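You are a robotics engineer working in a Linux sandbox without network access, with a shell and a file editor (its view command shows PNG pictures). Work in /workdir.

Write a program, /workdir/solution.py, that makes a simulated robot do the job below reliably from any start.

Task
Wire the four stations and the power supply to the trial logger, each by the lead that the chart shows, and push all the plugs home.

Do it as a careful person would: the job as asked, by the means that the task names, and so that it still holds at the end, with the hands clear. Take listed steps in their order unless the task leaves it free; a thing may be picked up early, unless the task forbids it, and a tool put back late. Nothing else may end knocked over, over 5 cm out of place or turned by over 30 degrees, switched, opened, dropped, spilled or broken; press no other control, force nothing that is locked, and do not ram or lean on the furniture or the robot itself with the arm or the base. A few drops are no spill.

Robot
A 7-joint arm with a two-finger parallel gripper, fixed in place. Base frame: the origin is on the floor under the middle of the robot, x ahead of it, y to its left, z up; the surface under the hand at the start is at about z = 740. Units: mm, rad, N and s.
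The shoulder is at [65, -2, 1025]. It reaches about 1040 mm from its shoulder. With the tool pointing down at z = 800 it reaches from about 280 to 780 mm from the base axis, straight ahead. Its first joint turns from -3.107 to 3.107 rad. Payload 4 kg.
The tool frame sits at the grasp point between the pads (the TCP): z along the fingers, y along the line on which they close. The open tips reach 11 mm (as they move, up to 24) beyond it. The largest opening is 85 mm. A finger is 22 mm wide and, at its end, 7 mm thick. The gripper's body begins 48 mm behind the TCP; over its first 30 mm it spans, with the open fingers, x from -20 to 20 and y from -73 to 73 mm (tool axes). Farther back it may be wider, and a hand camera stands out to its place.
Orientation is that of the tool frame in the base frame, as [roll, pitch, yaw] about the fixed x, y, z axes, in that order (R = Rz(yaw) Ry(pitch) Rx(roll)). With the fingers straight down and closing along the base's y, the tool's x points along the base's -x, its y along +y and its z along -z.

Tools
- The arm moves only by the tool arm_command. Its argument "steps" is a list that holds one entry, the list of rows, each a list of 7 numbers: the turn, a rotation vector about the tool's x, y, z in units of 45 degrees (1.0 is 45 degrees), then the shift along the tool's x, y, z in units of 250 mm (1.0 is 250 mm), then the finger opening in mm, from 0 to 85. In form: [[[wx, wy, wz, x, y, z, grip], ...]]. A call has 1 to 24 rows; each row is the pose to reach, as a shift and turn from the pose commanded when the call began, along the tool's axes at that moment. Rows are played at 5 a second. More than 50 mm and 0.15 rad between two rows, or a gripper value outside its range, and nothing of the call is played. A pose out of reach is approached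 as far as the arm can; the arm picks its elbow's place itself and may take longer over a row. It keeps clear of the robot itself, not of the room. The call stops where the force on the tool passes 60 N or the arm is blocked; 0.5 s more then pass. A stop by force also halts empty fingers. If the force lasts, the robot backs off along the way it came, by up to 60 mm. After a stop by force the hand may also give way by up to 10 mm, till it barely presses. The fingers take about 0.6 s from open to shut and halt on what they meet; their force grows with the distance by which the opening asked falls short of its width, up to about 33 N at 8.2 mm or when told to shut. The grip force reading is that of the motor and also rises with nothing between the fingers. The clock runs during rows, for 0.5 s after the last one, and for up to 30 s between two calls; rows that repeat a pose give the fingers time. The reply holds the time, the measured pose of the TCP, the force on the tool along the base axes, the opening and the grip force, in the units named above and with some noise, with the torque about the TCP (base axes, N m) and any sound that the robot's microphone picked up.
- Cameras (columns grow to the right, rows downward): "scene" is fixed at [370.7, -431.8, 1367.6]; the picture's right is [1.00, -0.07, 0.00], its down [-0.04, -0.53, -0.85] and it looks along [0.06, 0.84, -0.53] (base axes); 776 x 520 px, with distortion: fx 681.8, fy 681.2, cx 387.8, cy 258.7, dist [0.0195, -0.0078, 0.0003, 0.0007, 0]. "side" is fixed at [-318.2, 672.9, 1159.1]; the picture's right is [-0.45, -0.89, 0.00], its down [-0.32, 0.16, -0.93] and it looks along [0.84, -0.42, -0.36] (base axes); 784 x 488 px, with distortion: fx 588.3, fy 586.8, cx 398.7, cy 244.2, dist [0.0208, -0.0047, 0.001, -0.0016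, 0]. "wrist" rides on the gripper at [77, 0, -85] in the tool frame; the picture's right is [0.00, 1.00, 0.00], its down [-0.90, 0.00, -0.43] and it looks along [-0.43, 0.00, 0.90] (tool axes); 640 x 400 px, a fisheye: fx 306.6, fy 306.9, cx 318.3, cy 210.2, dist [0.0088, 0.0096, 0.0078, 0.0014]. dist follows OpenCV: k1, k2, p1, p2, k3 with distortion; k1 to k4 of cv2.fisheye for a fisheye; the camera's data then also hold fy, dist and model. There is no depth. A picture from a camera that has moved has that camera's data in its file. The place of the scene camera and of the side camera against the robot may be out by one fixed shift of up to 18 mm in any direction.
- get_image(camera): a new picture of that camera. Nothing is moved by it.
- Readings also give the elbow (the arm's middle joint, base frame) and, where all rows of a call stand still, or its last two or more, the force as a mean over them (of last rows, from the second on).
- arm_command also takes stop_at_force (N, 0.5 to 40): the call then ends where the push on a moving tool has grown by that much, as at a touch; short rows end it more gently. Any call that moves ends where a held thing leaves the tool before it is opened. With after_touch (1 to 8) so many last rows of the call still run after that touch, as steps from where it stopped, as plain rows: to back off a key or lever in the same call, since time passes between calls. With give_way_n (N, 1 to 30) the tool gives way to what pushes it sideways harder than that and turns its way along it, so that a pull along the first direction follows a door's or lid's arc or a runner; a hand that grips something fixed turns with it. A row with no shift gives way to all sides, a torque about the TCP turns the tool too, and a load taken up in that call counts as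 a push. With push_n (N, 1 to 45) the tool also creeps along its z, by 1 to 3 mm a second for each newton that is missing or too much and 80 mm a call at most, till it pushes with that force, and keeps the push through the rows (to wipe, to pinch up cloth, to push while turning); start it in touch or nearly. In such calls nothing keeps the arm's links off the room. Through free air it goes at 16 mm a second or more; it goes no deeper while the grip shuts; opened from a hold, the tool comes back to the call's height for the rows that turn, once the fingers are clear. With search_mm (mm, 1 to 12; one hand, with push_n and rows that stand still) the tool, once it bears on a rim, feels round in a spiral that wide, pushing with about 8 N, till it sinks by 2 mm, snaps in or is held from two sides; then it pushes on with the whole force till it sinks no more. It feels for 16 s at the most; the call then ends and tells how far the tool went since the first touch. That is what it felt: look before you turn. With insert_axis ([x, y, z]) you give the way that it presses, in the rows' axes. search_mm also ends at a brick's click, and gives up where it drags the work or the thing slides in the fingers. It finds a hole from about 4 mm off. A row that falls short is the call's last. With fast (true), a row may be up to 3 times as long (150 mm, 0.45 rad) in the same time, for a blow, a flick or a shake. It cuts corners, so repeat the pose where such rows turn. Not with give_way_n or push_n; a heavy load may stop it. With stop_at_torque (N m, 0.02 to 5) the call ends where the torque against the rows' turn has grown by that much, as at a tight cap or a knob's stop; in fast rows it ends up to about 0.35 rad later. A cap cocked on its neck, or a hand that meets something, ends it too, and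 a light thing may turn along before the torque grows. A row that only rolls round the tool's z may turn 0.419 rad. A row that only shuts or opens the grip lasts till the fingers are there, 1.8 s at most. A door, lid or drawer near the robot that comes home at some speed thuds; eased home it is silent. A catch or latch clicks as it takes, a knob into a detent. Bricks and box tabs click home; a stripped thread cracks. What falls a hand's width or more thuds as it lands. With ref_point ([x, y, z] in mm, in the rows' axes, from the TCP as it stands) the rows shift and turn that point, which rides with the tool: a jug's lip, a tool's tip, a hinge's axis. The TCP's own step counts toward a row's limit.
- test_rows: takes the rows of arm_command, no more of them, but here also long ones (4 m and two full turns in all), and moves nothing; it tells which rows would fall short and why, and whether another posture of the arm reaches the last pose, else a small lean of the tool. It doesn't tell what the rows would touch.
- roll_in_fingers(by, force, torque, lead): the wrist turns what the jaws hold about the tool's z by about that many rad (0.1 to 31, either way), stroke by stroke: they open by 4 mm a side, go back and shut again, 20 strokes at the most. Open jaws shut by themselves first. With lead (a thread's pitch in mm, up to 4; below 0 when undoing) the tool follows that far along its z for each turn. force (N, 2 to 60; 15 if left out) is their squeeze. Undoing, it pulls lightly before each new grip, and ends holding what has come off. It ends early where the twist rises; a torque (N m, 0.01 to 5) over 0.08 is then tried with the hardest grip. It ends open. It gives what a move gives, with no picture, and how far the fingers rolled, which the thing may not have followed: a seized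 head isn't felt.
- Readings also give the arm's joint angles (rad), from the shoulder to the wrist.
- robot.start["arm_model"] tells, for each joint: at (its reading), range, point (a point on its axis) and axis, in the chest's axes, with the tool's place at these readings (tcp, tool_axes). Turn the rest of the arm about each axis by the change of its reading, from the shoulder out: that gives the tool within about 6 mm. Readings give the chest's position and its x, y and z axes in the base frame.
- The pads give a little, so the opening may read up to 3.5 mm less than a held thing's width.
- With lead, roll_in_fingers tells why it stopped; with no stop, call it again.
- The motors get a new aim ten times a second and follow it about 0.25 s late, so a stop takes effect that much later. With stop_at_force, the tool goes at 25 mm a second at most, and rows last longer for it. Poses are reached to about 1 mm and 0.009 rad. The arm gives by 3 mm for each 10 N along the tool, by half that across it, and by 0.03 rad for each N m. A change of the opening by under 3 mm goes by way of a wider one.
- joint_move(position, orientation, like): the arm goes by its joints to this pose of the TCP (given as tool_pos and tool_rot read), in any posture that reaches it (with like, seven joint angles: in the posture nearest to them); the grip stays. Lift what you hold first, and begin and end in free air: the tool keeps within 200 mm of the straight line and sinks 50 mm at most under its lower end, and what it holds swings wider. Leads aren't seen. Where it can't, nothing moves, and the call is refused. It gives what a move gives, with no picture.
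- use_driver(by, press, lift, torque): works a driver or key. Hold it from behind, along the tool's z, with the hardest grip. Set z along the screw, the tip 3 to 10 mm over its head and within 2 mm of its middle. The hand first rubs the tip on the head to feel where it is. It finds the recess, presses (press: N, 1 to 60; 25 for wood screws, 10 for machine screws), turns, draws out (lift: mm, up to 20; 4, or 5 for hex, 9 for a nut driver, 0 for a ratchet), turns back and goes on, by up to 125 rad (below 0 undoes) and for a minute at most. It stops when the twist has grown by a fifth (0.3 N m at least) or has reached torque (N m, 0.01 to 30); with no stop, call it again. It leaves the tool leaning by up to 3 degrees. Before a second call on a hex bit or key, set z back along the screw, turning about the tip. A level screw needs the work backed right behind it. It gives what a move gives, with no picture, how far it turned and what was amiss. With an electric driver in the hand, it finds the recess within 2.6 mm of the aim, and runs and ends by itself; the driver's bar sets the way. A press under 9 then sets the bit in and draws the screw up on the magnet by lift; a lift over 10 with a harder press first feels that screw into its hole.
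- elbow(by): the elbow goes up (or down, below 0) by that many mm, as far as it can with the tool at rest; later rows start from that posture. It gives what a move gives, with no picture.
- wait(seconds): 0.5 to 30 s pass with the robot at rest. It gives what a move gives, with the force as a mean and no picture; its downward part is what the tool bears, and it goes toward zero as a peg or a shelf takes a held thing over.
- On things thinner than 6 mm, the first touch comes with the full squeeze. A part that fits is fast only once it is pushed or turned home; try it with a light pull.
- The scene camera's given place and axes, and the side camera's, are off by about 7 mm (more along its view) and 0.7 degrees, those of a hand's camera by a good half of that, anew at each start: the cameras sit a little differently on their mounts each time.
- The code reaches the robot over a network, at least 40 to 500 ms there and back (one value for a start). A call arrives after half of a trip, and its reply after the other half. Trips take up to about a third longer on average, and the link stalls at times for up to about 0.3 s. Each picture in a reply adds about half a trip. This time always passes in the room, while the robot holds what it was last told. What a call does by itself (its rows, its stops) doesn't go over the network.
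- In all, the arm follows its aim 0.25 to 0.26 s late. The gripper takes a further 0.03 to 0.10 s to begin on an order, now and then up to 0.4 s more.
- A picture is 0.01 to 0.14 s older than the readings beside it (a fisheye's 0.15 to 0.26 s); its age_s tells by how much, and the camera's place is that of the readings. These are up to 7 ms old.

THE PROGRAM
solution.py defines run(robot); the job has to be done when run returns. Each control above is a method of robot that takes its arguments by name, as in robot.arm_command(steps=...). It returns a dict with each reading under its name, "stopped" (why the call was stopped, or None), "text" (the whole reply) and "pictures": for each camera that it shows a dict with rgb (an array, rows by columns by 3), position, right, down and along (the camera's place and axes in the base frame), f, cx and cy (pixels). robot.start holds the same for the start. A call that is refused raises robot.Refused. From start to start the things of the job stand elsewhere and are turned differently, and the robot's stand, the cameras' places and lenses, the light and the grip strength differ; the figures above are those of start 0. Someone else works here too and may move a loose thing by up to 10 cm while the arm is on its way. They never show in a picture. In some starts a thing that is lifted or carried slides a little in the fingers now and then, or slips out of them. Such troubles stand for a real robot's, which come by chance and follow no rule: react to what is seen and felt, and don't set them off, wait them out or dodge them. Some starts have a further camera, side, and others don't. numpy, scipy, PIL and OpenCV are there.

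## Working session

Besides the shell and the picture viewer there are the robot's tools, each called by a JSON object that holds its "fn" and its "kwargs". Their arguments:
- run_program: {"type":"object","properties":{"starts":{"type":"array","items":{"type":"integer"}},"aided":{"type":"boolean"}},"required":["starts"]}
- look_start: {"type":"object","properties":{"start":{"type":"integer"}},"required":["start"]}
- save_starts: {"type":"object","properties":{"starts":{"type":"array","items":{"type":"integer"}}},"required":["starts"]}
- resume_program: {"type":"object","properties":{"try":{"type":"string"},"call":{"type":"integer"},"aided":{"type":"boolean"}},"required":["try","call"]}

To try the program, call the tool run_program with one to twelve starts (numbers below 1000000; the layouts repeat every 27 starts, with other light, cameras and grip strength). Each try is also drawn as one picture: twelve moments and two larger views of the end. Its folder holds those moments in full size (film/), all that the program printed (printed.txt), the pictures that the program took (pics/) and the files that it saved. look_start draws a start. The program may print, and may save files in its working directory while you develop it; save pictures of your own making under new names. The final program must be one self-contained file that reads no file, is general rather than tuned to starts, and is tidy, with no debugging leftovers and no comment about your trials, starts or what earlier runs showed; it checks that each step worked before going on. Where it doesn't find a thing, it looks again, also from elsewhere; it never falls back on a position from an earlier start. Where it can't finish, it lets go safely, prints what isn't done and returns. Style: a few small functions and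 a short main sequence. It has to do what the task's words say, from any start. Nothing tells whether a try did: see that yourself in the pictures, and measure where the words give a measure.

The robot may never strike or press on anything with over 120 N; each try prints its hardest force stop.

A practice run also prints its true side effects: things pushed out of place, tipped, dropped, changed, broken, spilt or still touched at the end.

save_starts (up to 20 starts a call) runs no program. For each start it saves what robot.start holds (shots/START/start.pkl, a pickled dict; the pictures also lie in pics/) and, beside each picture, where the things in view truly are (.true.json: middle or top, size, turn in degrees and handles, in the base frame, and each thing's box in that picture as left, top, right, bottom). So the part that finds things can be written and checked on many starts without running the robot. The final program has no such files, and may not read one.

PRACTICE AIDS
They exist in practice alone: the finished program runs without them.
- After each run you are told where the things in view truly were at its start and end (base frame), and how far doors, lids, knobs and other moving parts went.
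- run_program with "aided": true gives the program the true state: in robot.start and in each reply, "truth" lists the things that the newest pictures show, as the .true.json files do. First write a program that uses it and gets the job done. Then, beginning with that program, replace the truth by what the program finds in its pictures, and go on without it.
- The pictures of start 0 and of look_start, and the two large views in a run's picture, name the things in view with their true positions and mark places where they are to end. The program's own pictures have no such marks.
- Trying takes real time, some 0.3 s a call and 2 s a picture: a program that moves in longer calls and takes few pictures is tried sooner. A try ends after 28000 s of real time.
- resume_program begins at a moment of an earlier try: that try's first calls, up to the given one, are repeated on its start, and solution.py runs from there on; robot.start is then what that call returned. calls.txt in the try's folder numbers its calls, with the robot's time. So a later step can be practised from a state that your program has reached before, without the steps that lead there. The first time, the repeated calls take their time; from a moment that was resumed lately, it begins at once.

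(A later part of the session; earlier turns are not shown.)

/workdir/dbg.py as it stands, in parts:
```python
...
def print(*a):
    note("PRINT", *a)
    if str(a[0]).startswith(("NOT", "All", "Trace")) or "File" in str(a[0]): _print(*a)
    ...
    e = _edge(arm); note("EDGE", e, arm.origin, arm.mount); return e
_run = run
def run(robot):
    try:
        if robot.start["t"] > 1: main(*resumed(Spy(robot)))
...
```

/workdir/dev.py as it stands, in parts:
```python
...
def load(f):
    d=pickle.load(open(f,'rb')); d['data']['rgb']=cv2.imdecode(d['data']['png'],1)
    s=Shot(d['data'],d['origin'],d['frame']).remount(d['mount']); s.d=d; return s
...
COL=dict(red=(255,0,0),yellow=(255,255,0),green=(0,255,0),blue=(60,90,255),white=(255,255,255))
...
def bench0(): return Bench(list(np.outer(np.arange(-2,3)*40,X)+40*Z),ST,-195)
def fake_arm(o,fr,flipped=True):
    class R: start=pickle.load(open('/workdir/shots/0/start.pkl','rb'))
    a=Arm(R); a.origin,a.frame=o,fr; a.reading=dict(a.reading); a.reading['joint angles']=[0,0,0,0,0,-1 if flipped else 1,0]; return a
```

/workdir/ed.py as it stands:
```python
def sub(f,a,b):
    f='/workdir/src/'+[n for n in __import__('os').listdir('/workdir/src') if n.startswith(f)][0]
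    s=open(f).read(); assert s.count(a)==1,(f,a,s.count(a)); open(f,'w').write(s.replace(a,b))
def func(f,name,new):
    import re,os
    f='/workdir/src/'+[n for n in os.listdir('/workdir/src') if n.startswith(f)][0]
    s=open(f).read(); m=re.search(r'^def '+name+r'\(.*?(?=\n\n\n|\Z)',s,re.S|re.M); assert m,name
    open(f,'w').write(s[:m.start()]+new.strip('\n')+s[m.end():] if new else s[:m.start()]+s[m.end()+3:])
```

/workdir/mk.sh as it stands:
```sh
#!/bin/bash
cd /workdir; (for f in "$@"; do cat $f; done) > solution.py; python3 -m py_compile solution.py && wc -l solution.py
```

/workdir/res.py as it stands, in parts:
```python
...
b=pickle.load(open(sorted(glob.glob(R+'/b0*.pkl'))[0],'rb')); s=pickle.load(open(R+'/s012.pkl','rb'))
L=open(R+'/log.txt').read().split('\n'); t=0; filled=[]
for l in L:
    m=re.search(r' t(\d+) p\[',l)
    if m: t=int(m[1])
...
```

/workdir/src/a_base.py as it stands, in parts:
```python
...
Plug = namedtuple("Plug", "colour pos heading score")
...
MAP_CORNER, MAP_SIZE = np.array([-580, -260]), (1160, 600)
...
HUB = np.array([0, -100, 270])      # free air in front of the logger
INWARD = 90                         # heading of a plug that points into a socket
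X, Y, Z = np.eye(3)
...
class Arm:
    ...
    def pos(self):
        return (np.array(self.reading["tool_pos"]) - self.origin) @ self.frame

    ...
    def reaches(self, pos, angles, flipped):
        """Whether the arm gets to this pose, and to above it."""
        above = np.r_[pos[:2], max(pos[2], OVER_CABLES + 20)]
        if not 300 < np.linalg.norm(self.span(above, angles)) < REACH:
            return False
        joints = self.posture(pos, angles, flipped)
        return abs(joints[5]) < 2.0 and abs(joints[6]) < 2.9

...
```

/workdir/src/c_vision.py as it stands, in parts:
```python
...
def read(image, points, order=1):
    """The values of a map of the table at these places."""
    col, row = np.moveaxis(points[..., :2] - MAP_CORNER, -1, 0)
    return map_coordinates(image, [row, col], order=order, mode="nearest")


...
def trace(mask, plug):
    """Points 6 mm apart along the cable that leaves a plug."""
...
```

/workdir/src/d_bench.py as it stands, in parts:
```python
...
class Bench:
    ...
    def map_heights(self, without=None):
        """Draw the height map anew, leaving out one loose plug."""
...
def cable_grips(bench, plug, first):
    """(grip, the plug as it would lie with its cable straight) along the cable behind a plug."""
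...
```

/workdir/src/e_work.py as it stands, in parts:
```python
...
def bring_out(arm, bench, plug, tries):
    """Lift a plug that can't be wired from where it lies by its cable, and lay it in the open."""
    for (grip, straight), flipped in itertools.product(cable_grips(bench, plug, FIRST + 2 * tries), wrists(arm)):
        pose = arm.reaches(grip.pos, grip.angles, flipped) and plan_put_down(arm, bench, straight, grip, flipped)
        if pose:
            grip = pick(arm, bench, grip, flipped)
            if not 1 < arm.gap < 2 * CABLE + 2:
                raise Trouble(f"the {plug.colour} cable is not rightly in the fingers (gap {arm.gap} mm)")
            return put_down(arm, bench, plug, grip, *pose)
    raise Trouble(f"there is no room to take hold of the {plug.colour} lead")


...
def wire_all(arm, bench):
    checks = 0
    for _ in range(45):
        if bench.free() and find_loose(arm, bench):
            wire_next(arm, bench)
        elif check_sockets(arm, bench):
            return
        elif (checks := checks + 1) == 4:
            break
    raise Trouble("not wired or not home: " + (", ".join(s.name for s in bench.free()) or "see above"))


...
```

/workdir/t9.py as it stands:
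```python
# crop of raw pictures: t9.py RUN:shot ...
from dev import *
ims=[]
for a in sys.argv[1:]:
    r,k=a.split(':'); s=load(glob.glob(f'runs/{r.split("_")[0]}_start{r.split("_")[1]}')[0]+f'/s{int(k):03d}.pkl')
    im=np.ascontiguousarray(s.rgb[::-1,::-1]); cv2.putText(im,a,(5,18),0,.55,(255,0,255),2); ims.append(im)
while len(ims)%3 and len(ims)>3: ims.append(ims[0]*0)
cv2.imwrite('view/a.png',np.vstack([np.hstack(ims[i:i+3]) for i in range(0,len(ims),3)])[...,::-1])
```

View /workdir/view/a.png

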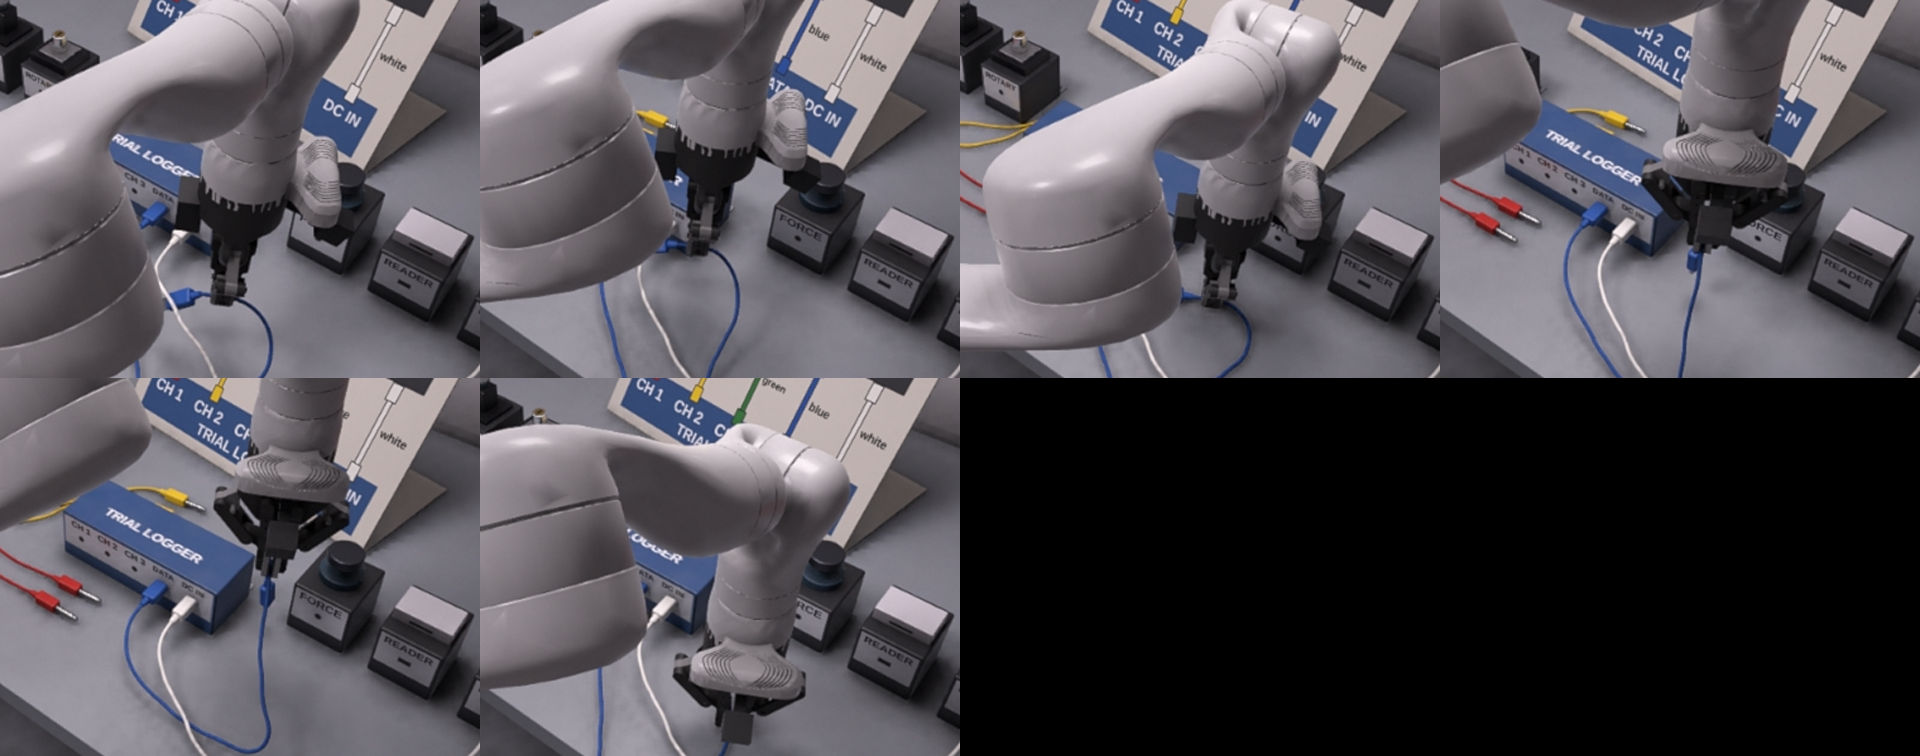

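```bash
cd /workdir && python3 - <<'E'
from ed import *
sub('e','FIRST + 2 * tries','3 + 2 * tries')
sub('e','for _ in range(45):','for _ in range(ROUNDS):')
sub('a','INWARD = 90 ','ROUNDS = 45                         # the most plugs that are taken up before giving in\nINWARD = 90 ')
s=open('dbg.py').read().replace('_run = run\n','_run = run\nROUNDS = 22\n')
open('dbg.py','w').write(s)
E
cat > sm.py <<'E'
import sys,re
# summary of a run's log: sm.py RUN [t0 t1 for full lines]
def lines(run):
    t=0; shot=0
    for l in open(run+'/log.txt').read().split('\n'):
        m=re.search(r' t(\d+) p\[',l)
        if m: t=int(m[1])
        if l.startswith('SHOT'): shot=int(l.split()[1])
        yield t,shot,re.sub(r'\[\s+','[',re.sub(r'  +',' ',l)).replace('array','')
if len(sys.argv)>2 and sys.argv[2][0].isdigit():
    for t,shot,l in lines(sys.argv[1]):
        if float(sys.argv[2])<=t<=float(sys.argv[3]): print(re.sub(r' q\[[^]]*\]','',re.sub(r'<(wire_next|wire_all|transfer|pick_plug)','',l)).replace('pick<pick','pick').replace('stopped in row','STOP').replace('the force on the tool changed by as much as was asked','force')[:150])
else:
    for run in sys.argv[1:]:
        print('==',run[5:],end=' '); cur=''
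        for t,shot,l in lines(run):
            if l.startswith('LOOSE'): c,n=l.split('-> ')[1].split(' ',1); short=c[0]+(n[0] if n[0] in 'TRFP' else 'l'); cur=f'{t}s {short}'; g=''
            elif l.startswith('INSPECT'): p=re.findall(r'\[([^]]*)\]',l)[0].split(); cur+=f" #{shot}({float(p[0]):.0f},{float(p[1]):.0f},{','.join(l.split('] ')[1].split()[:2])})"
            elif l.startswith('GRIP'): a=re.findall(r'\[([^]]*)\]',l); g=' '.join(a[1].split()[1:]).replace('. ',',').replace('.',''); L=abs(float(a[2].split()[0])); cur+=f' G{g}'+(f' L{L:.0f}' if L>3 else '')
            elif l.startswith('PRINT'):
                if 'is home' in l: print(short+(f'[{g}]' if g!='15,0' else ''),end=' ')
                else: print('\n  ',cur,'=>',l[6:].replace('will try again: the ','').replace(' plug','')[:70],end=' '); cur=''
            elif l.startswith('OUT') and not -2.6<float(l.split()[-1])<0.6: print('OUT',l[4:],f'#{shot}',end=' ')
        print(f'{t}s')
E
./mk.sh src/*.py dbg.py
```

```text
1027 solution.py
```

{"fn": "run_program", "kwargs": {"starts": [3,7,19,21,11,24,1,12]}}

```text
start 3: the program ran to its end; ended at 989 s after 429 calls; force stops 0; side effects: none; picture: runs/014_start3/film.png
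truly, at the start (base frame, mm): red lead middle [335.0, 449.0, 753.0]; red plug middle [418.0, 313.0, 747.0], turned 145.0 degrees; red plug middle [446.0, 338.0, 747.0], turned 157.0 degrees; yellow lead middle [246.0, 539.0, 743.0]; yellow plug middle [359.0, 466.0, 747.0], turned -106.0 degrees; yellow plug middle [408.0, 472.0, 747.0], turned -119.0 degrees; green lead middle [307.0, 356.0, 742.0]; green plug middle [381.0, 214.0, 747.0], turned -147.0 degrees; green plug middle [409.0, 236.0, 747.0], turned -147.0 degrees; blue lead middle [628.0, -27.0, 742.0]; blue plug middle [537.0, 91.0, 746.0], turned 31.0 degrees; blue plug middle [568.0, 109.0, 746.0], turned 31.0 degrees; white lead middle [613.0, 114.0, 742.0]; white plug middle [476.0, 170.0, 747.0], turned 60.0 degrees; white plug middle [494.0, 201.0, 747.0], turned 60.0 degrees
truly, at the end (base frame, mm): red lead middle [312.0, 397.0, 760.0]; red plug middle [344.0, 563.0, 780.0], turned 160.0 degrees; red plug middle [456.0, 357.0, 780.0], turned -45.0 degrees; yellow lead middle [323.0, 333.0, 758.0]; yellow plug middle [484.0, 329.0, 780.0], turned -45.0 degrees; yellow plug middle [415.0, 493.0, 780.0], turned -45.0 degrees; green lead middle [524.0, 133.0, 759.0]; green plug middle [701.0, 206.0, 780.0], turned -45.0 degrees; green plug middle [513.0, 300.0, 780.0], turned -45.0 degrees; blue lead middle [547.0, -46.0, 706.0]; blue plug middle [531.0, 89.0, 746.0], turned 4.0 degrees; blue plug middle [548.0, 87.0, 746.0], turned 3.0 degrees; white lead middle [636.0, 116.0, 756.0]; white plug middle [562.0, 236.0, 781.0], turned -45.0 degrees; white plug middle [835.0, 58.0, 780.0], turned -45.0 degrees; wiring chart middle [670.0, 551.0, 873.0], turned -45.0 degrees
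NOT DONE: not wired or not home: READER, DATA

start 7: the program ran to its end; ended at 758 s after 371 calls; force stops 0; side effects: none; picture: runs/014_start7/film.png
truly, at the start (base frame, mm): red lead middle [395.0, 323.0, 742.0]; red plug middle [504.0, 207.0, 747.0], turned -130.0 degrees; red plug middle [528.0, 235.0, 747.0], turned -130.0 degrees; yellow lead middle [519.0, 398.0, 742.0]; yellow plug middle [626.0, 379.0, 747.0], turned -147.0 degrees; yellow plug middle [656.0, 399.0, 747.0], turned -147.0 degrees; green lead middle [304.0, 288.0, 742.0]; green plug middle [421.0, 180.0, 747.0], turned -126.0 degrees; green plug middle [442.0, 209.0, 747.0], turned -126.0 degrees; blue lead middle [690.0, -42.0, 743.0]; blue plug middle [555.0, 37.0, 746.0], turned 56.0 degrees; blue plug middle [586.0, 51.0, 746.0], turned 57.0 degrees; white lead middle [680.0, 24.0, 743.0]; white plug middle [581.0, 139.0, 747.0], turned 37.0 degrees; white plug middle [613.0, 152.0, 747.0], turned 36.0 degrees
truly, at the end (base frame, mm): red lead middle [382.0, 283.0, 762.0]; red plug middle [527.0, 286.0, 780.0], turned -45.0 degrees; red plug middle [415.0, 493.0, 780.0], turned -45.0 degrees; yellow lead middle [423.0, 276.0, 772.0]; yellow plug middle [555.0, 258.0, 780.0], turned 135.0 degrees; yellow plug middle [486.0, 422.0, 780.0], turned -45.0 degrees; green lead middle [593.0, 64.0, 758.0]; green plug middle [772.0, 136.0, 780.0], turned -45.0 degrees; green plug middle [583.0, 230.0, 780.0], turned -45.0 degrees; blue lead middle [685.0, 52.0, 765.0]; blue plug middle [605.0, 193.0, 780.0], turned -41.0 degrees; blue plug middle [835.0, 58.0, 780.0], turned -45.0 degrees; white lead middle [719.0, 10.0, 756.0]; white plug middle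 [906.0, -13.0, 780.0], turned -46.0 degrees; white plug middle [633.0, 165.0, 780.0], turned -44.0 degrees; wiring chart middle [810.0, 503.0, 873.0], turned -44.0 degrees
NOT DONE: not wired or not home: POWER

start 19: the program ran to its end; ended at 794 s after 361 calls; force stops 0; side effects: none; picture: runs/014_start19/film.png
truly, at the start (base frame, mm): red lead middle [276.0, 544.0, 742.0]; red plug middle [370.0, 415.0, 747.0], turned -138.0 degrees; red plug middle [396.0, 440.0, 747.0], turned -138.0 degrees; yellow lead middle [390.0, 479.0, 744.0]; yellow plug middle [462.0, 342.0, 747.0], turned -115.0 degrees; yellow plug middle [477.0, 375.0, 747.0], turned -115.0 degrees; green lead middle [196.0, 475.0, 742.0]; green plug middle [310.0, 363.0, 747.0], turned -128.0 degrees; green plug middle [332.0, 391.0, 747.0], turned -128.0 degrees; blue lead middle [625.0, 105.0, 744.0]; blue plug middle [489.0, 179.0, 746.0], turned 57.0 degrees; blue plug middle [519.0, 197.0, 747.0], turned 61.0 degrees; white lead middle [590.0, 97.0, 743.0]; white plug middle [554.0, 240.0, 747.0], turned 13.0 degrees; white plug middle [591.0, 246.0, 747.0], turned 13.0 degrees
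truly, at the end (base frame, mm): red lead middle [296.0, 432.0, 756.0]; red plug middle [456.0, 428.0, 780.0], turned -45.0 degrees; red plug middle [341.0, 631.0, 780.0], turned -45.0 degrees; yellow lead middle [350.0, 411.0, 773.0]; yellow plug middle [432.0, 448.0, 747.0], turned -9.0 degrees; yellow plug middle [484.0, 399.0, 780.0], turned -45.0 degrees; green lead middle [522.0, 205.0, 758.0]; green plug middle [701.0, 277.0, 780.0], turned -45.0 degrees; green plug middle [513.0, 371.0, 780.0], turned -45.0 degrees; blue lead middle [592.0, 185.0, 764.0]; blue plug middle [764.0, 199.0, 781.0], turned -46.0 degrees; blue plug middle [534.0, 334.0, 780.0], turned -42.0 degrees; white lead middle [629.0, 128.0, 757.0]; white plug middle [562.0, 307.0, 781.0], turned -45.0 degrees; white plug middle [835.0, 129.0, 780.0], turned -46.0 degrees; wiring chart middle [785.0, 602.0, 873.0], turned -28.0 degrees
NOT DONE: not wired or not home: ROTARY

start 21: the program ran to its end; ended at 854 s after 387 calls; force stops 0; side effects: none; picture: runs/014_start21/film.png
truly, at the start (base frame, mm): red lead middle [319.0, 406.0, 743.0]; red plug middle [421.0, 287.0, 747.0], turned -134.0 degrees; red plug middle [449.0, 310.0, 747.0], turned -131.0 degrees; yellow lead middle [446.0, 468.0, 742.0]; yellow plug middle [577.0, 426.0, 747.0], turned -131.0 degrees; yellow plug middle [600.0, 454.0, 747.0], turned -131.0 degrees; green lead middle [229.0, 454.0, 743.0]; green plug middle [305.0, 311.0, 747.0], turned -146.0 degrees; green plug middle [317.0, 328.0, 747.0], turned -154.0 degrees; blue lead middle [661.0, 38.0, 742.0]; blue plug middle [518.0, 79.0, 746.0], turned 67.0 degrees; blue plug middle [532.0, 113.0, 746.0], turned 67.0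 degrees; white lead middle [733.0, 81.0, 742.0]; white plug middle [609.0, 163.0, 747.0], turned 50.0 degrees; white plug middle [632.0, 190.0, 747.0], turned 50.0 degrees
truly, at the end (base frame, mm): red lead middle [297.0, 386.0, 765.0]; red plug middle [456.0, 357.0, 780.0], turned 135.0 degrees; red plug middle [344.0, 563.0, 780.0], turned 135.0 degrees; yellow lead middle [355.0, 319.0, 758.0]; yellow plug middle [415.0, 493.0, 780.0], turned -45.0 degrees; yellow plug middle [484.0, 329.0, 780.0], turned -45.0 degrees; green lead middle [530.0, 143.0, 761.0]; green plug middle [513.0, 300.0, 780.0], turned -45.0 degrees; green plug middle [701.0, 206.0, 780.0], turned -45.0 degrees; blue lead middle [586.0, 84.0, 757.0]; blue plug middle [534.0, 264.0, 780.0], turned -42.0 degrees; blue plug middle [765.0, 128.0, 780.0], turned -45.0 degrees; white lead middle [620.0, 64.0, 758.0]; white plug middle [562.0, 236.0, 780.0], turned -45.0 degrees; white plug middle [835.0, 58.0, 780.0], turned -46.0 degrees; wiring chart middle [753.0, 557.0, 873.0], turned -54.0 degrees
All ten plugs are home.

start 11: the program ran to its end; ended at 806 s after 376 calls; force stops 0; side effects: none; picture: runs/014_start11/film.png
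truly, at the start (base frame, mm): red lead middle [303.0, 349.0, 752.0]; red plug middle [414.0, 238.0, 747.0], turned -153.0 degrees; red plug middle [443.0, 270.0, 747.0], turned -145.0 degrees; yellow lead middle [222.0, 510.0, 742.0]; yellow plug middle [340.0, 404.0, 747.0], turned -125.0 degrees; yellow plug middle [361.0, 433.0, 747.0], turned -125.0 degrees; green lead middle [247.0, 340.0, 743.0]; green plug middle [333.0, 205.0, 747.0], turned -138.0 degrees; green plug middle [358.0, 229.0, 747.0], turned -135.0 degrees; blue lead middle [635.0, 6.0, 743.0]; blue plug middle [492.0, 45.0, 746.0], turned 68.0 degrees; blue plug middle [505.0, 74.0, 746.0], turned 62.0 degrees; white lead middle [671.0, 44.0, 743.0]; white plug middle [540.0, 110.0, 747.0], turned 58.0 degrees; white plug middle [556.0, 142.0, 747.0], turned 54.0 degrees; wiring chart middle [656.0, 529.0, 873.0], turned -55.0 degrees
truly, at the end (base frame, mm): red lead middle [407.0, 114.0, 748.0]; red plug middle [440.0, 261.0, 747.0], turned -146.0 degrees; red plug middle [425.0, 266.0, 747.0], turned -27.0 degrees; yellow lead middle [291.0, 293.0, 757.0]; yellow plug middle [449.0, 293.0, 780.0], turned -45.0 degrees; yellow plug middle [380.0, 457.0, 780.0], turned -45.0 degrees; green lead middle [483.0, 83.0, 751.0]; green plug middle [666.0, 171.0, 780.0], turned -45.0 degrees; green plug middle [454.0, 247.0, 747.0], turned -29.0 degrees; blue lead middle [546.0, 56.0, 758.0]; blue plug middle [498.0, 229.0, 781.0], turned -45.0 degrees; blue plug middle [729.0, 93.0, 781.0], turned -45.0 degrees; white lead middle [585.0, 26.0, 759.0]; white plug middle [527.0, 201.0, 780.0], turned -45.0 degrees; white plug middle [800.0, 22.0, 780.0], turned -45.0 degrees
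NOT DONE: not wired or not home: TOUCH, CH 1, CH 3

start 24: the program ran to its end; ended at 528 s after 265 calls; force stops 0; side effects: none; picture: runs/014_start24/film.png
truly, at the start (base frame, mm): red lead middle [301.0, 423.0, 742.0]; red plug middle [408.0, 305.0, 747.0], turned -131.0 degrees; red plug middle [432.0, 333.0, 747.0], turned -131.0 degrees; yellow lead middle [278.0, 556.0, 742.0]; yellow plug middle [388.0, 441.0, 747.0], turned -130.0 degrees; yellow plug middle [411.0, 469.0, 747.0], turned -130.0 degrees; green lead middle [241.0, 345.0, 742.0]; green plug middle [362.0, 242.0, 747.0], turned -124.0 degrees; green plug middle [382.0, 272.0, 747.0], turned -124.0 degrees; blue lead middle [658.0, 47.0, 742.0]; blue plug middle [514.0, 85.0, 746.0], turned 68.0 degrees; blue plug middle [527.0, 118.0, 746.0], turned 68.0 degrees; white lead middle [494.0, 90.0, 742.0]; white plug middle [449.0, 228.0, 747.0], turned 11.0 degrees; white plug middle [485.0, 235.0, 747.0], turned 11.0 degrees
truly, at the end (base frame, mm): red lead middle [300.0, 386.0, 756.0]; red plug middle [344.0, 564.0, 780.0], turned -45.0 degrees; red plug middle [456.0, 357.0, 780.0], turned -45.0 degrees; yellow lead middle [330.0, 323.0, 757.0]; yellow plug middle [484.0, 329.0, 780.0], turned -45.0 degrees; yellow plug middle [415.0, 493.0, 780.0], turned -45.0 degrees; green lead middle [524.0, 133.0, 759.0]; green plug middle [701.0, 206.0, 780.0], turned -45.0 degrees; green plug middle [513.0, 301.0, 780.0], turned -45.0 degrees; blue lead middle [579.0, 92.0, 759.0]; blue plug middle [534.0, 264.0, 780.0], turned -44.0 degrees; blue plug middle [764.0, 128.0, 781.0], turned -46.0 degrees; white lead middle [621.0, 57.0, 760.0]; white plug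 middle [562.0, 236.0, 780.0], turned -44.0 degrees; white plug middle [835.0, 58.0, 780.0], turned -45.0 degrees; wiring chart middle [796.0, 463.0, 873.0], turned -48.0 degrees
All ten plugs are home.

start 1: the program ran to its end; ended at 799 s after 383 calls; force stops 0; side effects: none; picture: runs/014_start1/film.png
truly, at the start (base frame, mm): red lead middle [226.0, 508.0, 743.0]; red plug middle [327.0, 390.0, 747.0], turned -136.0 degrees; red plug middle [354.0, 408.0, 747.0], turned -134.0 degrees; yellow lead middle [227.0, 642.0, 742.0]; yellow plug middle [304.0, 503.0, 747.0], turned -145.0 degrees; yellow plug middle [333.0, 523.0, 747.0], turned -145.0 degrees; green lead middle [220.0, 445.0, 743.0]; green plug middle [301.0, 306.0, 747.0], turned -145.0 degrees; green plug middle [327.0, 331.0, 747.0], turned -136.0 degrees; blue lead middle [548.0, 95.0, 742.0]; blue plug middle [421.0, 173.0, 746.0], turned 51.0 degrees; blue plug middle [444.0, 201.0, 746.0], turned 51.0 degrees; white lead middle [526.0, 199.0, 742.0]; white plug middle [387.0, 250.0, 747.0], turned 63.0 degrees; white plug middle [403.0, 282.0, 747.0], turned 63.0 degrees
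truly, at the end (base frame, mm): red lead middle [230.0, 422.0, 752.0]; red plug middle [395.0, 376.0, 748.0], turned -56.0 degrees; red plug middle [274.0, 634.0, 780.0], turned -45.0 degrees; yellow lead middle [256.0, 401.0, 754.0]; yellow plug middle [414.0, 400.0, 780.0], turned -45.0 degrees; yellow plug middle [344.0, 563.0, 780.0], turned -45.0 degrees; green lead middle [425.0, 250.0, 759.0]; green plug middle [631.0, 277.0, 780.0], turned -45.0 degrees; green plug middle [441.0, 371.0, 780.0], turned -46.0 degrees; blue lead middle [597.0, 193.0, 766.0]; blue plug middle [463.0, 335.0, 780.0], turned -43.0 degrees; blue plug middle [694.0, 199.0, 780.0], turned -46.0 degrees; white lead middle [607.0, 188.0, 760.0]; white plug middle [492.0, 307.0, 780.0], turned -43.0 degrees; white plug middle [765.0, 128.0, 780.0], turned -45.0 degrees; wiring chart middle [602.0, 686.0, 873.0], turned -54.0 degrees
NOT DONE: not wired or not home: see above

start 12: the program ran to its end; ended at 910 s after 431 calls; force stops 0; side effects: none; picture: runs/014_start12/film.png
truly, at the start (base frame, mm): red lead middle [337.0, 435.0, 743.0]; red plug middle [418.0, 299.0, 747.0], turned -143.0 degrees; red plug middle [447.0, 320.0, 747.0], turned -143.0 degrees; yellow lead middle [237.0, 573.0, 742.0]; yellow plug middle [340.0, 451.0, 747.0], turned -133.0 degrees; yellow plug middle [365.0, 478.0, 747.0], turned -133.0 degrees; green lead middle [277.0, 413.0, 742.0]; green plug middle [333.0, 264.0, 747.0], turned -153.0 degrees; green plug middle [365.0, 280.0, 747.0], turned -153.0 degrees; blue lead middle [592.0, 27.0, 742.0]; blue plug middle [493.0, 138.0, 746.0], turned 35.0 degrees; blue plug middle [522.0, 158.0, 746.0], turned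 35.0 degrees; white lead middle [584.0, 135.0, 742.0]; white plug middle [478.0, 242.0, 747.0], turned 24.0 degrees; white plug middle [511.0, 257.0, 747.0], turned 24.0 degrees
truly, at the end (base frame, mm): red lead middle [333.0, 454.0, 777.0]; red plug middle [421.0, 392.0, 780.0], turned -45.0 degrees; red plug middle [305.0, 595.0, 780.0], turned 135.0 degrees; yellow lead middle [305.0, 371.0, 770.0]; yellow plug middle [449.0, 364.0, 780.0], turned 135.0 degrees; yellow plug middle [380.0, 528.0, 780.0], turned 135.0 degrees; green lead middle [487.0, 169.0, 758.0]; green plug middle [666.0, 242.0, 780.0], turned -45.0 degrees; green plug middle [477.0, 336.0, 780.0], turned -45.0 degrees; blue lead middle [537.0, 131.0, 754.0]; blue plug middle [497.0, 300.0, 778.0], turned -47.0 degrees; blue plug middle [729.0, 164.0, 780.0], turned -46.0 degrees; white lead middle [596.0, 88.0, 758.0]; white plug middle [526.0, 272.0, 780.0], turned -45.0 degrees; white plug middle [800.0, 93.0, 780.0], turned -45.0 degrees; wiring chart middle [602.0, 596.0, 873.0], turned -51.0 degrees
NOT DONE: not wired or not home: TOUCH
```

```bash
cd /workdir; python3 sm.py runs/014_start{3,7,19,21,11,24,1,12}
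```

```text
== 014_start3 wP 
   106s bR #16(177,-129,136,0.74) => will try again: there is no room to take hold of the blue lead gF wl 
   235s bR #25(176,-130,137,0.7) => will try again: there is no room to take hold of the blue lead rT[15,-7] rl[15,-13] 
   340s bR #34(176,-130,137,0.7) => will try again: there is no room to take hold of the blue lead gl yl yR[29,0] 
   558s bl #56(162,-141,140,0.68) => will try again: there is no room to take hold of the blue lead 
   600s bl #64(162,-142,140,0.67) => will try again: there is no room to take hold of the blue lead 
   639s bR #72(176,-130,137,0.59) => will try again: there is no room to take hold of the blue lead 
   679s bl #80(162,-141,140,0.67) => will try again: there is no room to take hold of the blue lead 
   721s bR #88(176,-130,137,0.57) => will try again: there is no room to take hold of the blue lead 
   765s bR #96(176,-130,137,0.58) => will try again: there is no room to take hold of the blue lead 
   809s bl #104(162,-141,140,0.67) => will try again: there is no room to take hold of the blue lead 
   851s bR #112(176,-130,137,0.57) => will try again: there is no room to take hold of the blue lead 
   891s bl #120(162,-142,140,0.68) => will try again: there is no room to take hold of the blue lead 
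   933s bl #128(162,-141,140,0.66) => will try again: there is no room to take hold of the blue lead 
   974s bl #136(162,-141,140,0.68) => will try again: there is no room to take hold of the blue lead 
    => NOT DONE: not wired or not home: READER, DATA 988s
== 014_start7 wP wl bl[8,13] bR gF gl rT[15,-13] rl yR[2,-7] 
   437s yl #45(-91,113,34,0.86) => will try again: there is no room to take hold of the yellow lead 
   459s yl #49(-91,113,34,0.86) => will try again: there is no room to take hold of the yellow lead 
   482s yl #53(-91,112,34,0.87) => will try again: there is no room to take hold of the yellow lead 
   502s yl #57(-91,113,34,0.86) => will try again: there is no room to take hold of the yellow lead 
   522s yl #61(-92,112,34,0.85) => will try again: there is no room to take hold of the yellow lead 
   543s yl #65(-91,112,34,0.84) => will try again: there is no room to take hold of the yellow lead 
   564s yl #69(-92,112,34,0.85) => will try again: there is no room to take hold of the yellow lead 
   584s yl #73(-91,113,34,0.86) => will try again: there is no room to take hold of the yellow lead 
   607s yl #77(-91,113,34,0.85) => will try again: there is no room to take hold of the yellow lead 
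   628s yl #81(-91,113,34,0.84) => will try again: there is no room to take hold of the yellow lead 
   666s yl #89(-91,113,34,0.86) G2,0 L223 => yellow brought into the open yl OUT POWER inf #93 OUT POWER inf #96 
   709s yl #92(-170,-88,94,0.86) G15,0 => NOT DONE: not wired or not home: POWER 758s
== 014_start19 wP 
   102s bl #16(121,-157,-172,0.9) G22,0 => fingers did not get down beside the lead bl 
   175s wl #22(62,-34,148,0.51) G2,0 L43 => white brought into the open bR wl[29,0] gF rT[15,-7] gl rl 
   496s yR #43(-148,-10,9,0.83) G2,0 L61 => fingers did not get down beside the lead 
   547s yl #46(-137,-29,10,0.83) G2,0 L79 => yellow brought into the open yl 
   634s yR #53(-130,-107,20,0.47) G2,0 L73 => yellow brought into the open 
   676s yR #56(-107,-16,118,0.8) => will try again: there is no room to take hold of the yellow lead 
   692s yR #59(-107,-16,118,0.8) => will try again: there is no room to take hold of the yellow lead 
   707s yR #62(-107,-16,118,0.77) => will try again: there is no room to take hold of the yellow lead 
   723s yR #65(-107,-16,118,0.79) => will try again: there is no room to take hold of the yellow lead 
   738s yR #68(-107,-16,118,0.79) => will try again: there is no room to take hold of the yellow lead 
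   752s yR #71(-107,-16,118,0.81) => will try again: there is no room to take hold of the yellow lead 
   766s yR #74(-107,-16,118,0.8) => will try again: there is no room to take hold of the yellow lead 
   782s yR #77(-107,-16,118,0.81) => will try again: there is no room to take hold of the yellow lead 
    => NOT DONE: not wired or not home: ROTARY 794s
== 014_start21 wl bR 
   130s wP #19(232,54,153,0.91) => will try again: there is no room to take hold of the white lead bl[15,-7] wP 
   238s gF #28(-164,-142,-10,0.91) G2,0 L43 => green brought into the open gF gl 
   376s rT #39(18,-44,97,0.81) G2,0 L97 => fingers did not get down beside the lead 
   408s yR #43(-56,165,5,0.89) G8,0 => hand was stopped on its way 
   442s rl #47(20,-84,-90,0.46) => will try again: there is no room to take hold of the red lead 
   462s rl #52(29,-147,-88,0.45) => will try again: there is no room to take hold of the red lead yR[8,7] 
   532s yl #61(-85,113,36,0.79) G2,0 L157 => yellow brought into the open yl 
   639s rT #72(18,-44,97,0.78) G2,0 L91 => red brought into the open 
   679s rT #75(134,-42,86,0.77) => will try again: there is no room to take hold of the red lead 
   713s rT #78(134,-41,86,0.75) G2,0 L151 => red brought into the open rl rT OUT POWER inf #85 
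   802s rT #84(151,-36,103,0.89) G15,0 => All tens are home. 853s
== 014_start11 wP bR[15,-7] wl bl[15,-7] gF 
   272s rT #28(-34,-50,113,0.68) => will try again: there is no room to take hold of the red lead 
   289s gl #31(-0,-43,106,0.9) => will try again: there is no room to take hold of the green lead 
   304s rT #34(-34,-50,113,0.69) => will try again: there is no room to take hold of the red lead 
   320s gl #37(-0,-43,106,0.89) => will try again: there is no room to take hold of the green lead 
   337s rl => red is not where it was seen yR[15,-13] 
   390s gl #46(-0,-43,106,0.9) => will try again: there is no room to take hold of the green lead 
   416s rl #51(-20,-43,107,0.69) => will try again: there is no room to take hold of the red lead 
   441s rT => red is not where it was seen 
   463s gl #61(-0,-43,106,0.89) => will try again: there is no room to take hold of the green lead 
   488s rT #66(-35,-50,114,0.69) => will try again: there is no room to take hold of the red lead 
   512s yl #71(-178,12,75,0.86) G2,0 L43 => yellow brought into the open yl 
   625s rl #85(-20,-43,106,0.72) => will try again: there is no room to take hold of the red lead 
   683s gl #93(-0,-43,106,0.9) => will try again: there is no room to take hold of the green lead 
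   736s gl #101(-1,-43,106,0.9) => will try again: there is no room to take hold of the green lead 
   788s rl => red is not where it was seen 
    => NOT DONE: not wired or not home: TOUCH, CH 1, CH 3 806s
== 014_start24 wP bl 
   129s bR #19(46,-83,-156,0.83) G2,0 L43 => blue brought into the open wl bR gF gl rT rl yl 
   442s yR #43(-153,76,75,0.87) G2,0 L43 => yellow brought into the open yR OUT POWER inf #47 
   481s yR #46(-227,-4,105,0.86) G15,0 => All tens are home. 527s
== 014_start1 wl bl wP[15,7] bR gF gl rT 
   346s rl #35(-16,-62,97,0.68) G15,7 L8 => fingers did not get down beside the lead 
   371s rl #38(-10,-59,77,0.87) G15,7 L8 => hand was stopped on its way rl[22,0] yl 
   476s yR #47(-144,64,70,0.87) G2,0 L61 => yellow brought into the open yR OUT POWER inf #51 OUT CH 1 20.0 #52 OUT CH 1 20.0 #54 
   514s yR #50(-224,9,78,0.84) G15,0 => the in CH 1 stands out by 21 mm OUT POWER inf #56 OUT CH 1 20.0 #57 OUT CH 1 20.0 #59 
    G15 0 L4 => the in CH 1 stands out by 22 mm OUT POWER inf #61 OUT CH 1 9.5 #62 OUT CH 1 19.5 #64 
    G15 0 L4 => the in CH 1 stands out by 21 mm OUT POWER inf #66 OUT CH 1 8.5 #67 OUT CH 1 19.5 #69 
    G15 0 L4 => the in CH 1 stands out by 21 mm 
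    G15 0 L4 => NOT DONE: not wired or not home: see above 799s
== 014_start12 wP[22,7] wl bl bR gF rl 
   300s rT #31(-20,-36,-9,0.89) G2,0 L235 => hand was stopped on its way gl[15,7] rT 
   421s yl #40(-188,13,13,0.82) G15,0 => fingers did not get down beside the lead 
   451s yl #43(-202,46,15,0.78) G2,0 L169 => yellow brought into the open yR 
   540s yl #49(-153,-13,39,0.82) G15,0 => fingers did not get down beside the lead 
   567s yl #52(-151,-13,33,0.8) G15,0 => fingers did not get down beside the lead 
   593s yl #55(-151,-12,33,0.79) G2,0 L67 => fingers did not get down beside the lead yl[22,0] OUT POWER inf #59 OUT TOUCH inf #61 OUT TOUCH inf #62 
   716s rT #69(-305,47,90,0.81) G15,0 => hand was stopped on its way 
   761s rT #75(-306,47,90,0.8) G15,0 => hand was stopped on its way 
   805s rT #81(-306,47,90,0.8) => will try again: there is no room to take hold of the red lead 
   835s rT #87(-306,47,90,0.77) G15,0 => hand was stopped on its way 
   881s rT #93(-304,47,89,0.69) G15,0 => hand was stopped on its way 
    => NOT DONE: not wired or not home: TOUCH 910s
```

```bash
cd /workdir && python3 t9.py 014_3:16 014_7:45 014_19:56 014_21:19 014_21:39 014_11:27 014_1:35 014_12:31 014_12:69
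```

```text
(no output)
```

View /workdir/view/a.png

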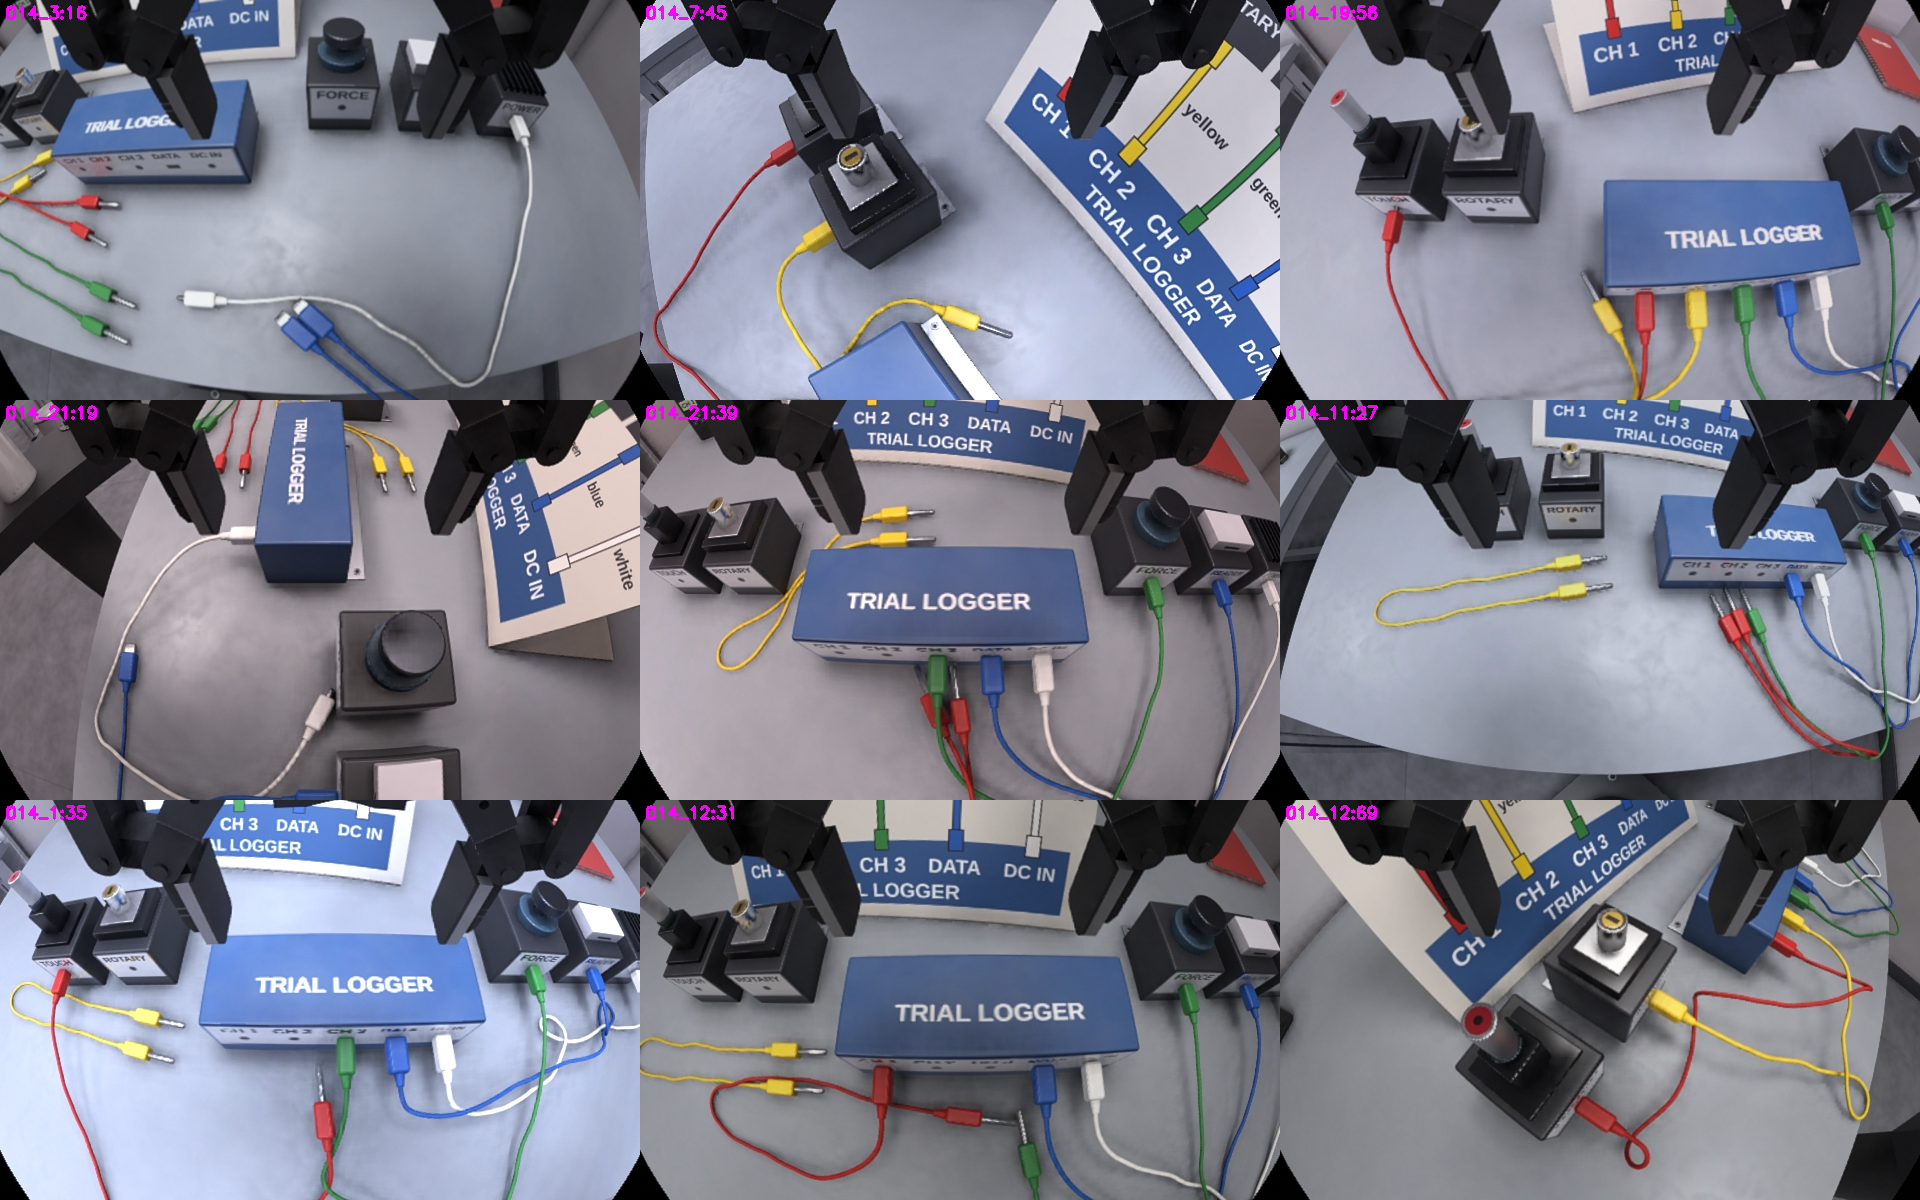

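```bash
cd /workdir && cat >> dev.py <<'E'
def state(a):
    r,k=a.split(':'); R=f'/workdir/runs/{r.split("_")[0]}_start{r.split("_")[1]}'
    d=pickle.load(open(f'{R}/b{int(k):03d}.pkl','rb')); b=bench0(); b.edge=d['edge']
    b.filled={s for s in b.sockets if s.name in [f[0] for f in d['filled']]}
    b.loose=[Plug(*p) for p in d['loose']]; p=b.loose[0]
    b.cables={c:np.float32(cv2.imdecode(v,0))/255 for c,v in d['cables'].items()}
    b.map_heights(without=p)
    return fake_arm(d['origin'],d['frame'],d['flipped']),b,p
E
cat > t11.py <<'E'
from dev import *
ims=[]
for a in sys.argv[1:]:
    arm,b,p=state(a); c=trace(b.cables[p.colour],p); t=time.time()
    im=sum(b.cables[k][...,None]*COL[k] for k in COL).clip(0,255)*0.6+np.where(b.heights>20,90,b.heights*5)[...,None]
    im=cv2.resize(im.clip(0,255).astype(np.uint8),None,fx=2,fy=2,interpolation=cv2.INTER_NEAREST)
    G=list(cable_grips(b,p,3)); ok=[]
    for g,s in G:
        r=any(arm.reaches(g.pos,g.angles,f) for f in (0,1)); ok.append(r)
    for q in c: cv2.circle(im,tuple(map(int,(q[:2]-MAP_CORNER)*2)),1,(255,0,255),-1)
    for (g,s),r in zip(G,ok): cv2.circle(im,tuple(map(int,(g.pos[:2]-MAP_CORNER)*2)),4,(0,255,255) if r else (255,128,0),1)
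    x,y=np.int32((p.pos[:2]-MAP_CORNER)*2); x=np.clip(x-320,0,1680); y=np.clip(y-300,0,760)
    im=np.ascontiguousarray(im[y:y+440,x:x+640][::-1]); cv2.putText(im,a,(5,18),0,.55,(255,0,255),2); ims.append(im)
    print(a,'trace',len(c),'pinches',len(G),'reachable',sum(ok))
while len(ims)%3 and len(ims)>3: ims.append(ims[0]*0)
cv2.imwrite('view/a.png',np.vstack([np.hstack(ims[i:i+3]) for i in range(0,len(ims),3)])[...,::-1])
E
python3 t11.py 014_3:16 014_7:45 014_19:56 014_21:19 014_21:39 014_11:31 014_11:28 014_12:31 014_21:75
```

```text
014_3:16 trace 22 pinches 0 reachable 0
014_7:45 trace 41 pinches 0 reachable 0
014_19:56 trace 9 pinches 0 reachable 0
014_21:19 trace 11 pinches 0 reachable 0
014_21:39 trace 50 pinches 6 reachable 6
014_11:31 trace 50 pinches 0 reachable 0
014_11:28 trace 43 pinches 0 reachable 0
014_12:31 trace 50 pinches 14 reachable 14
014_21:75 trace 50 pinches 0 reachable 0
```

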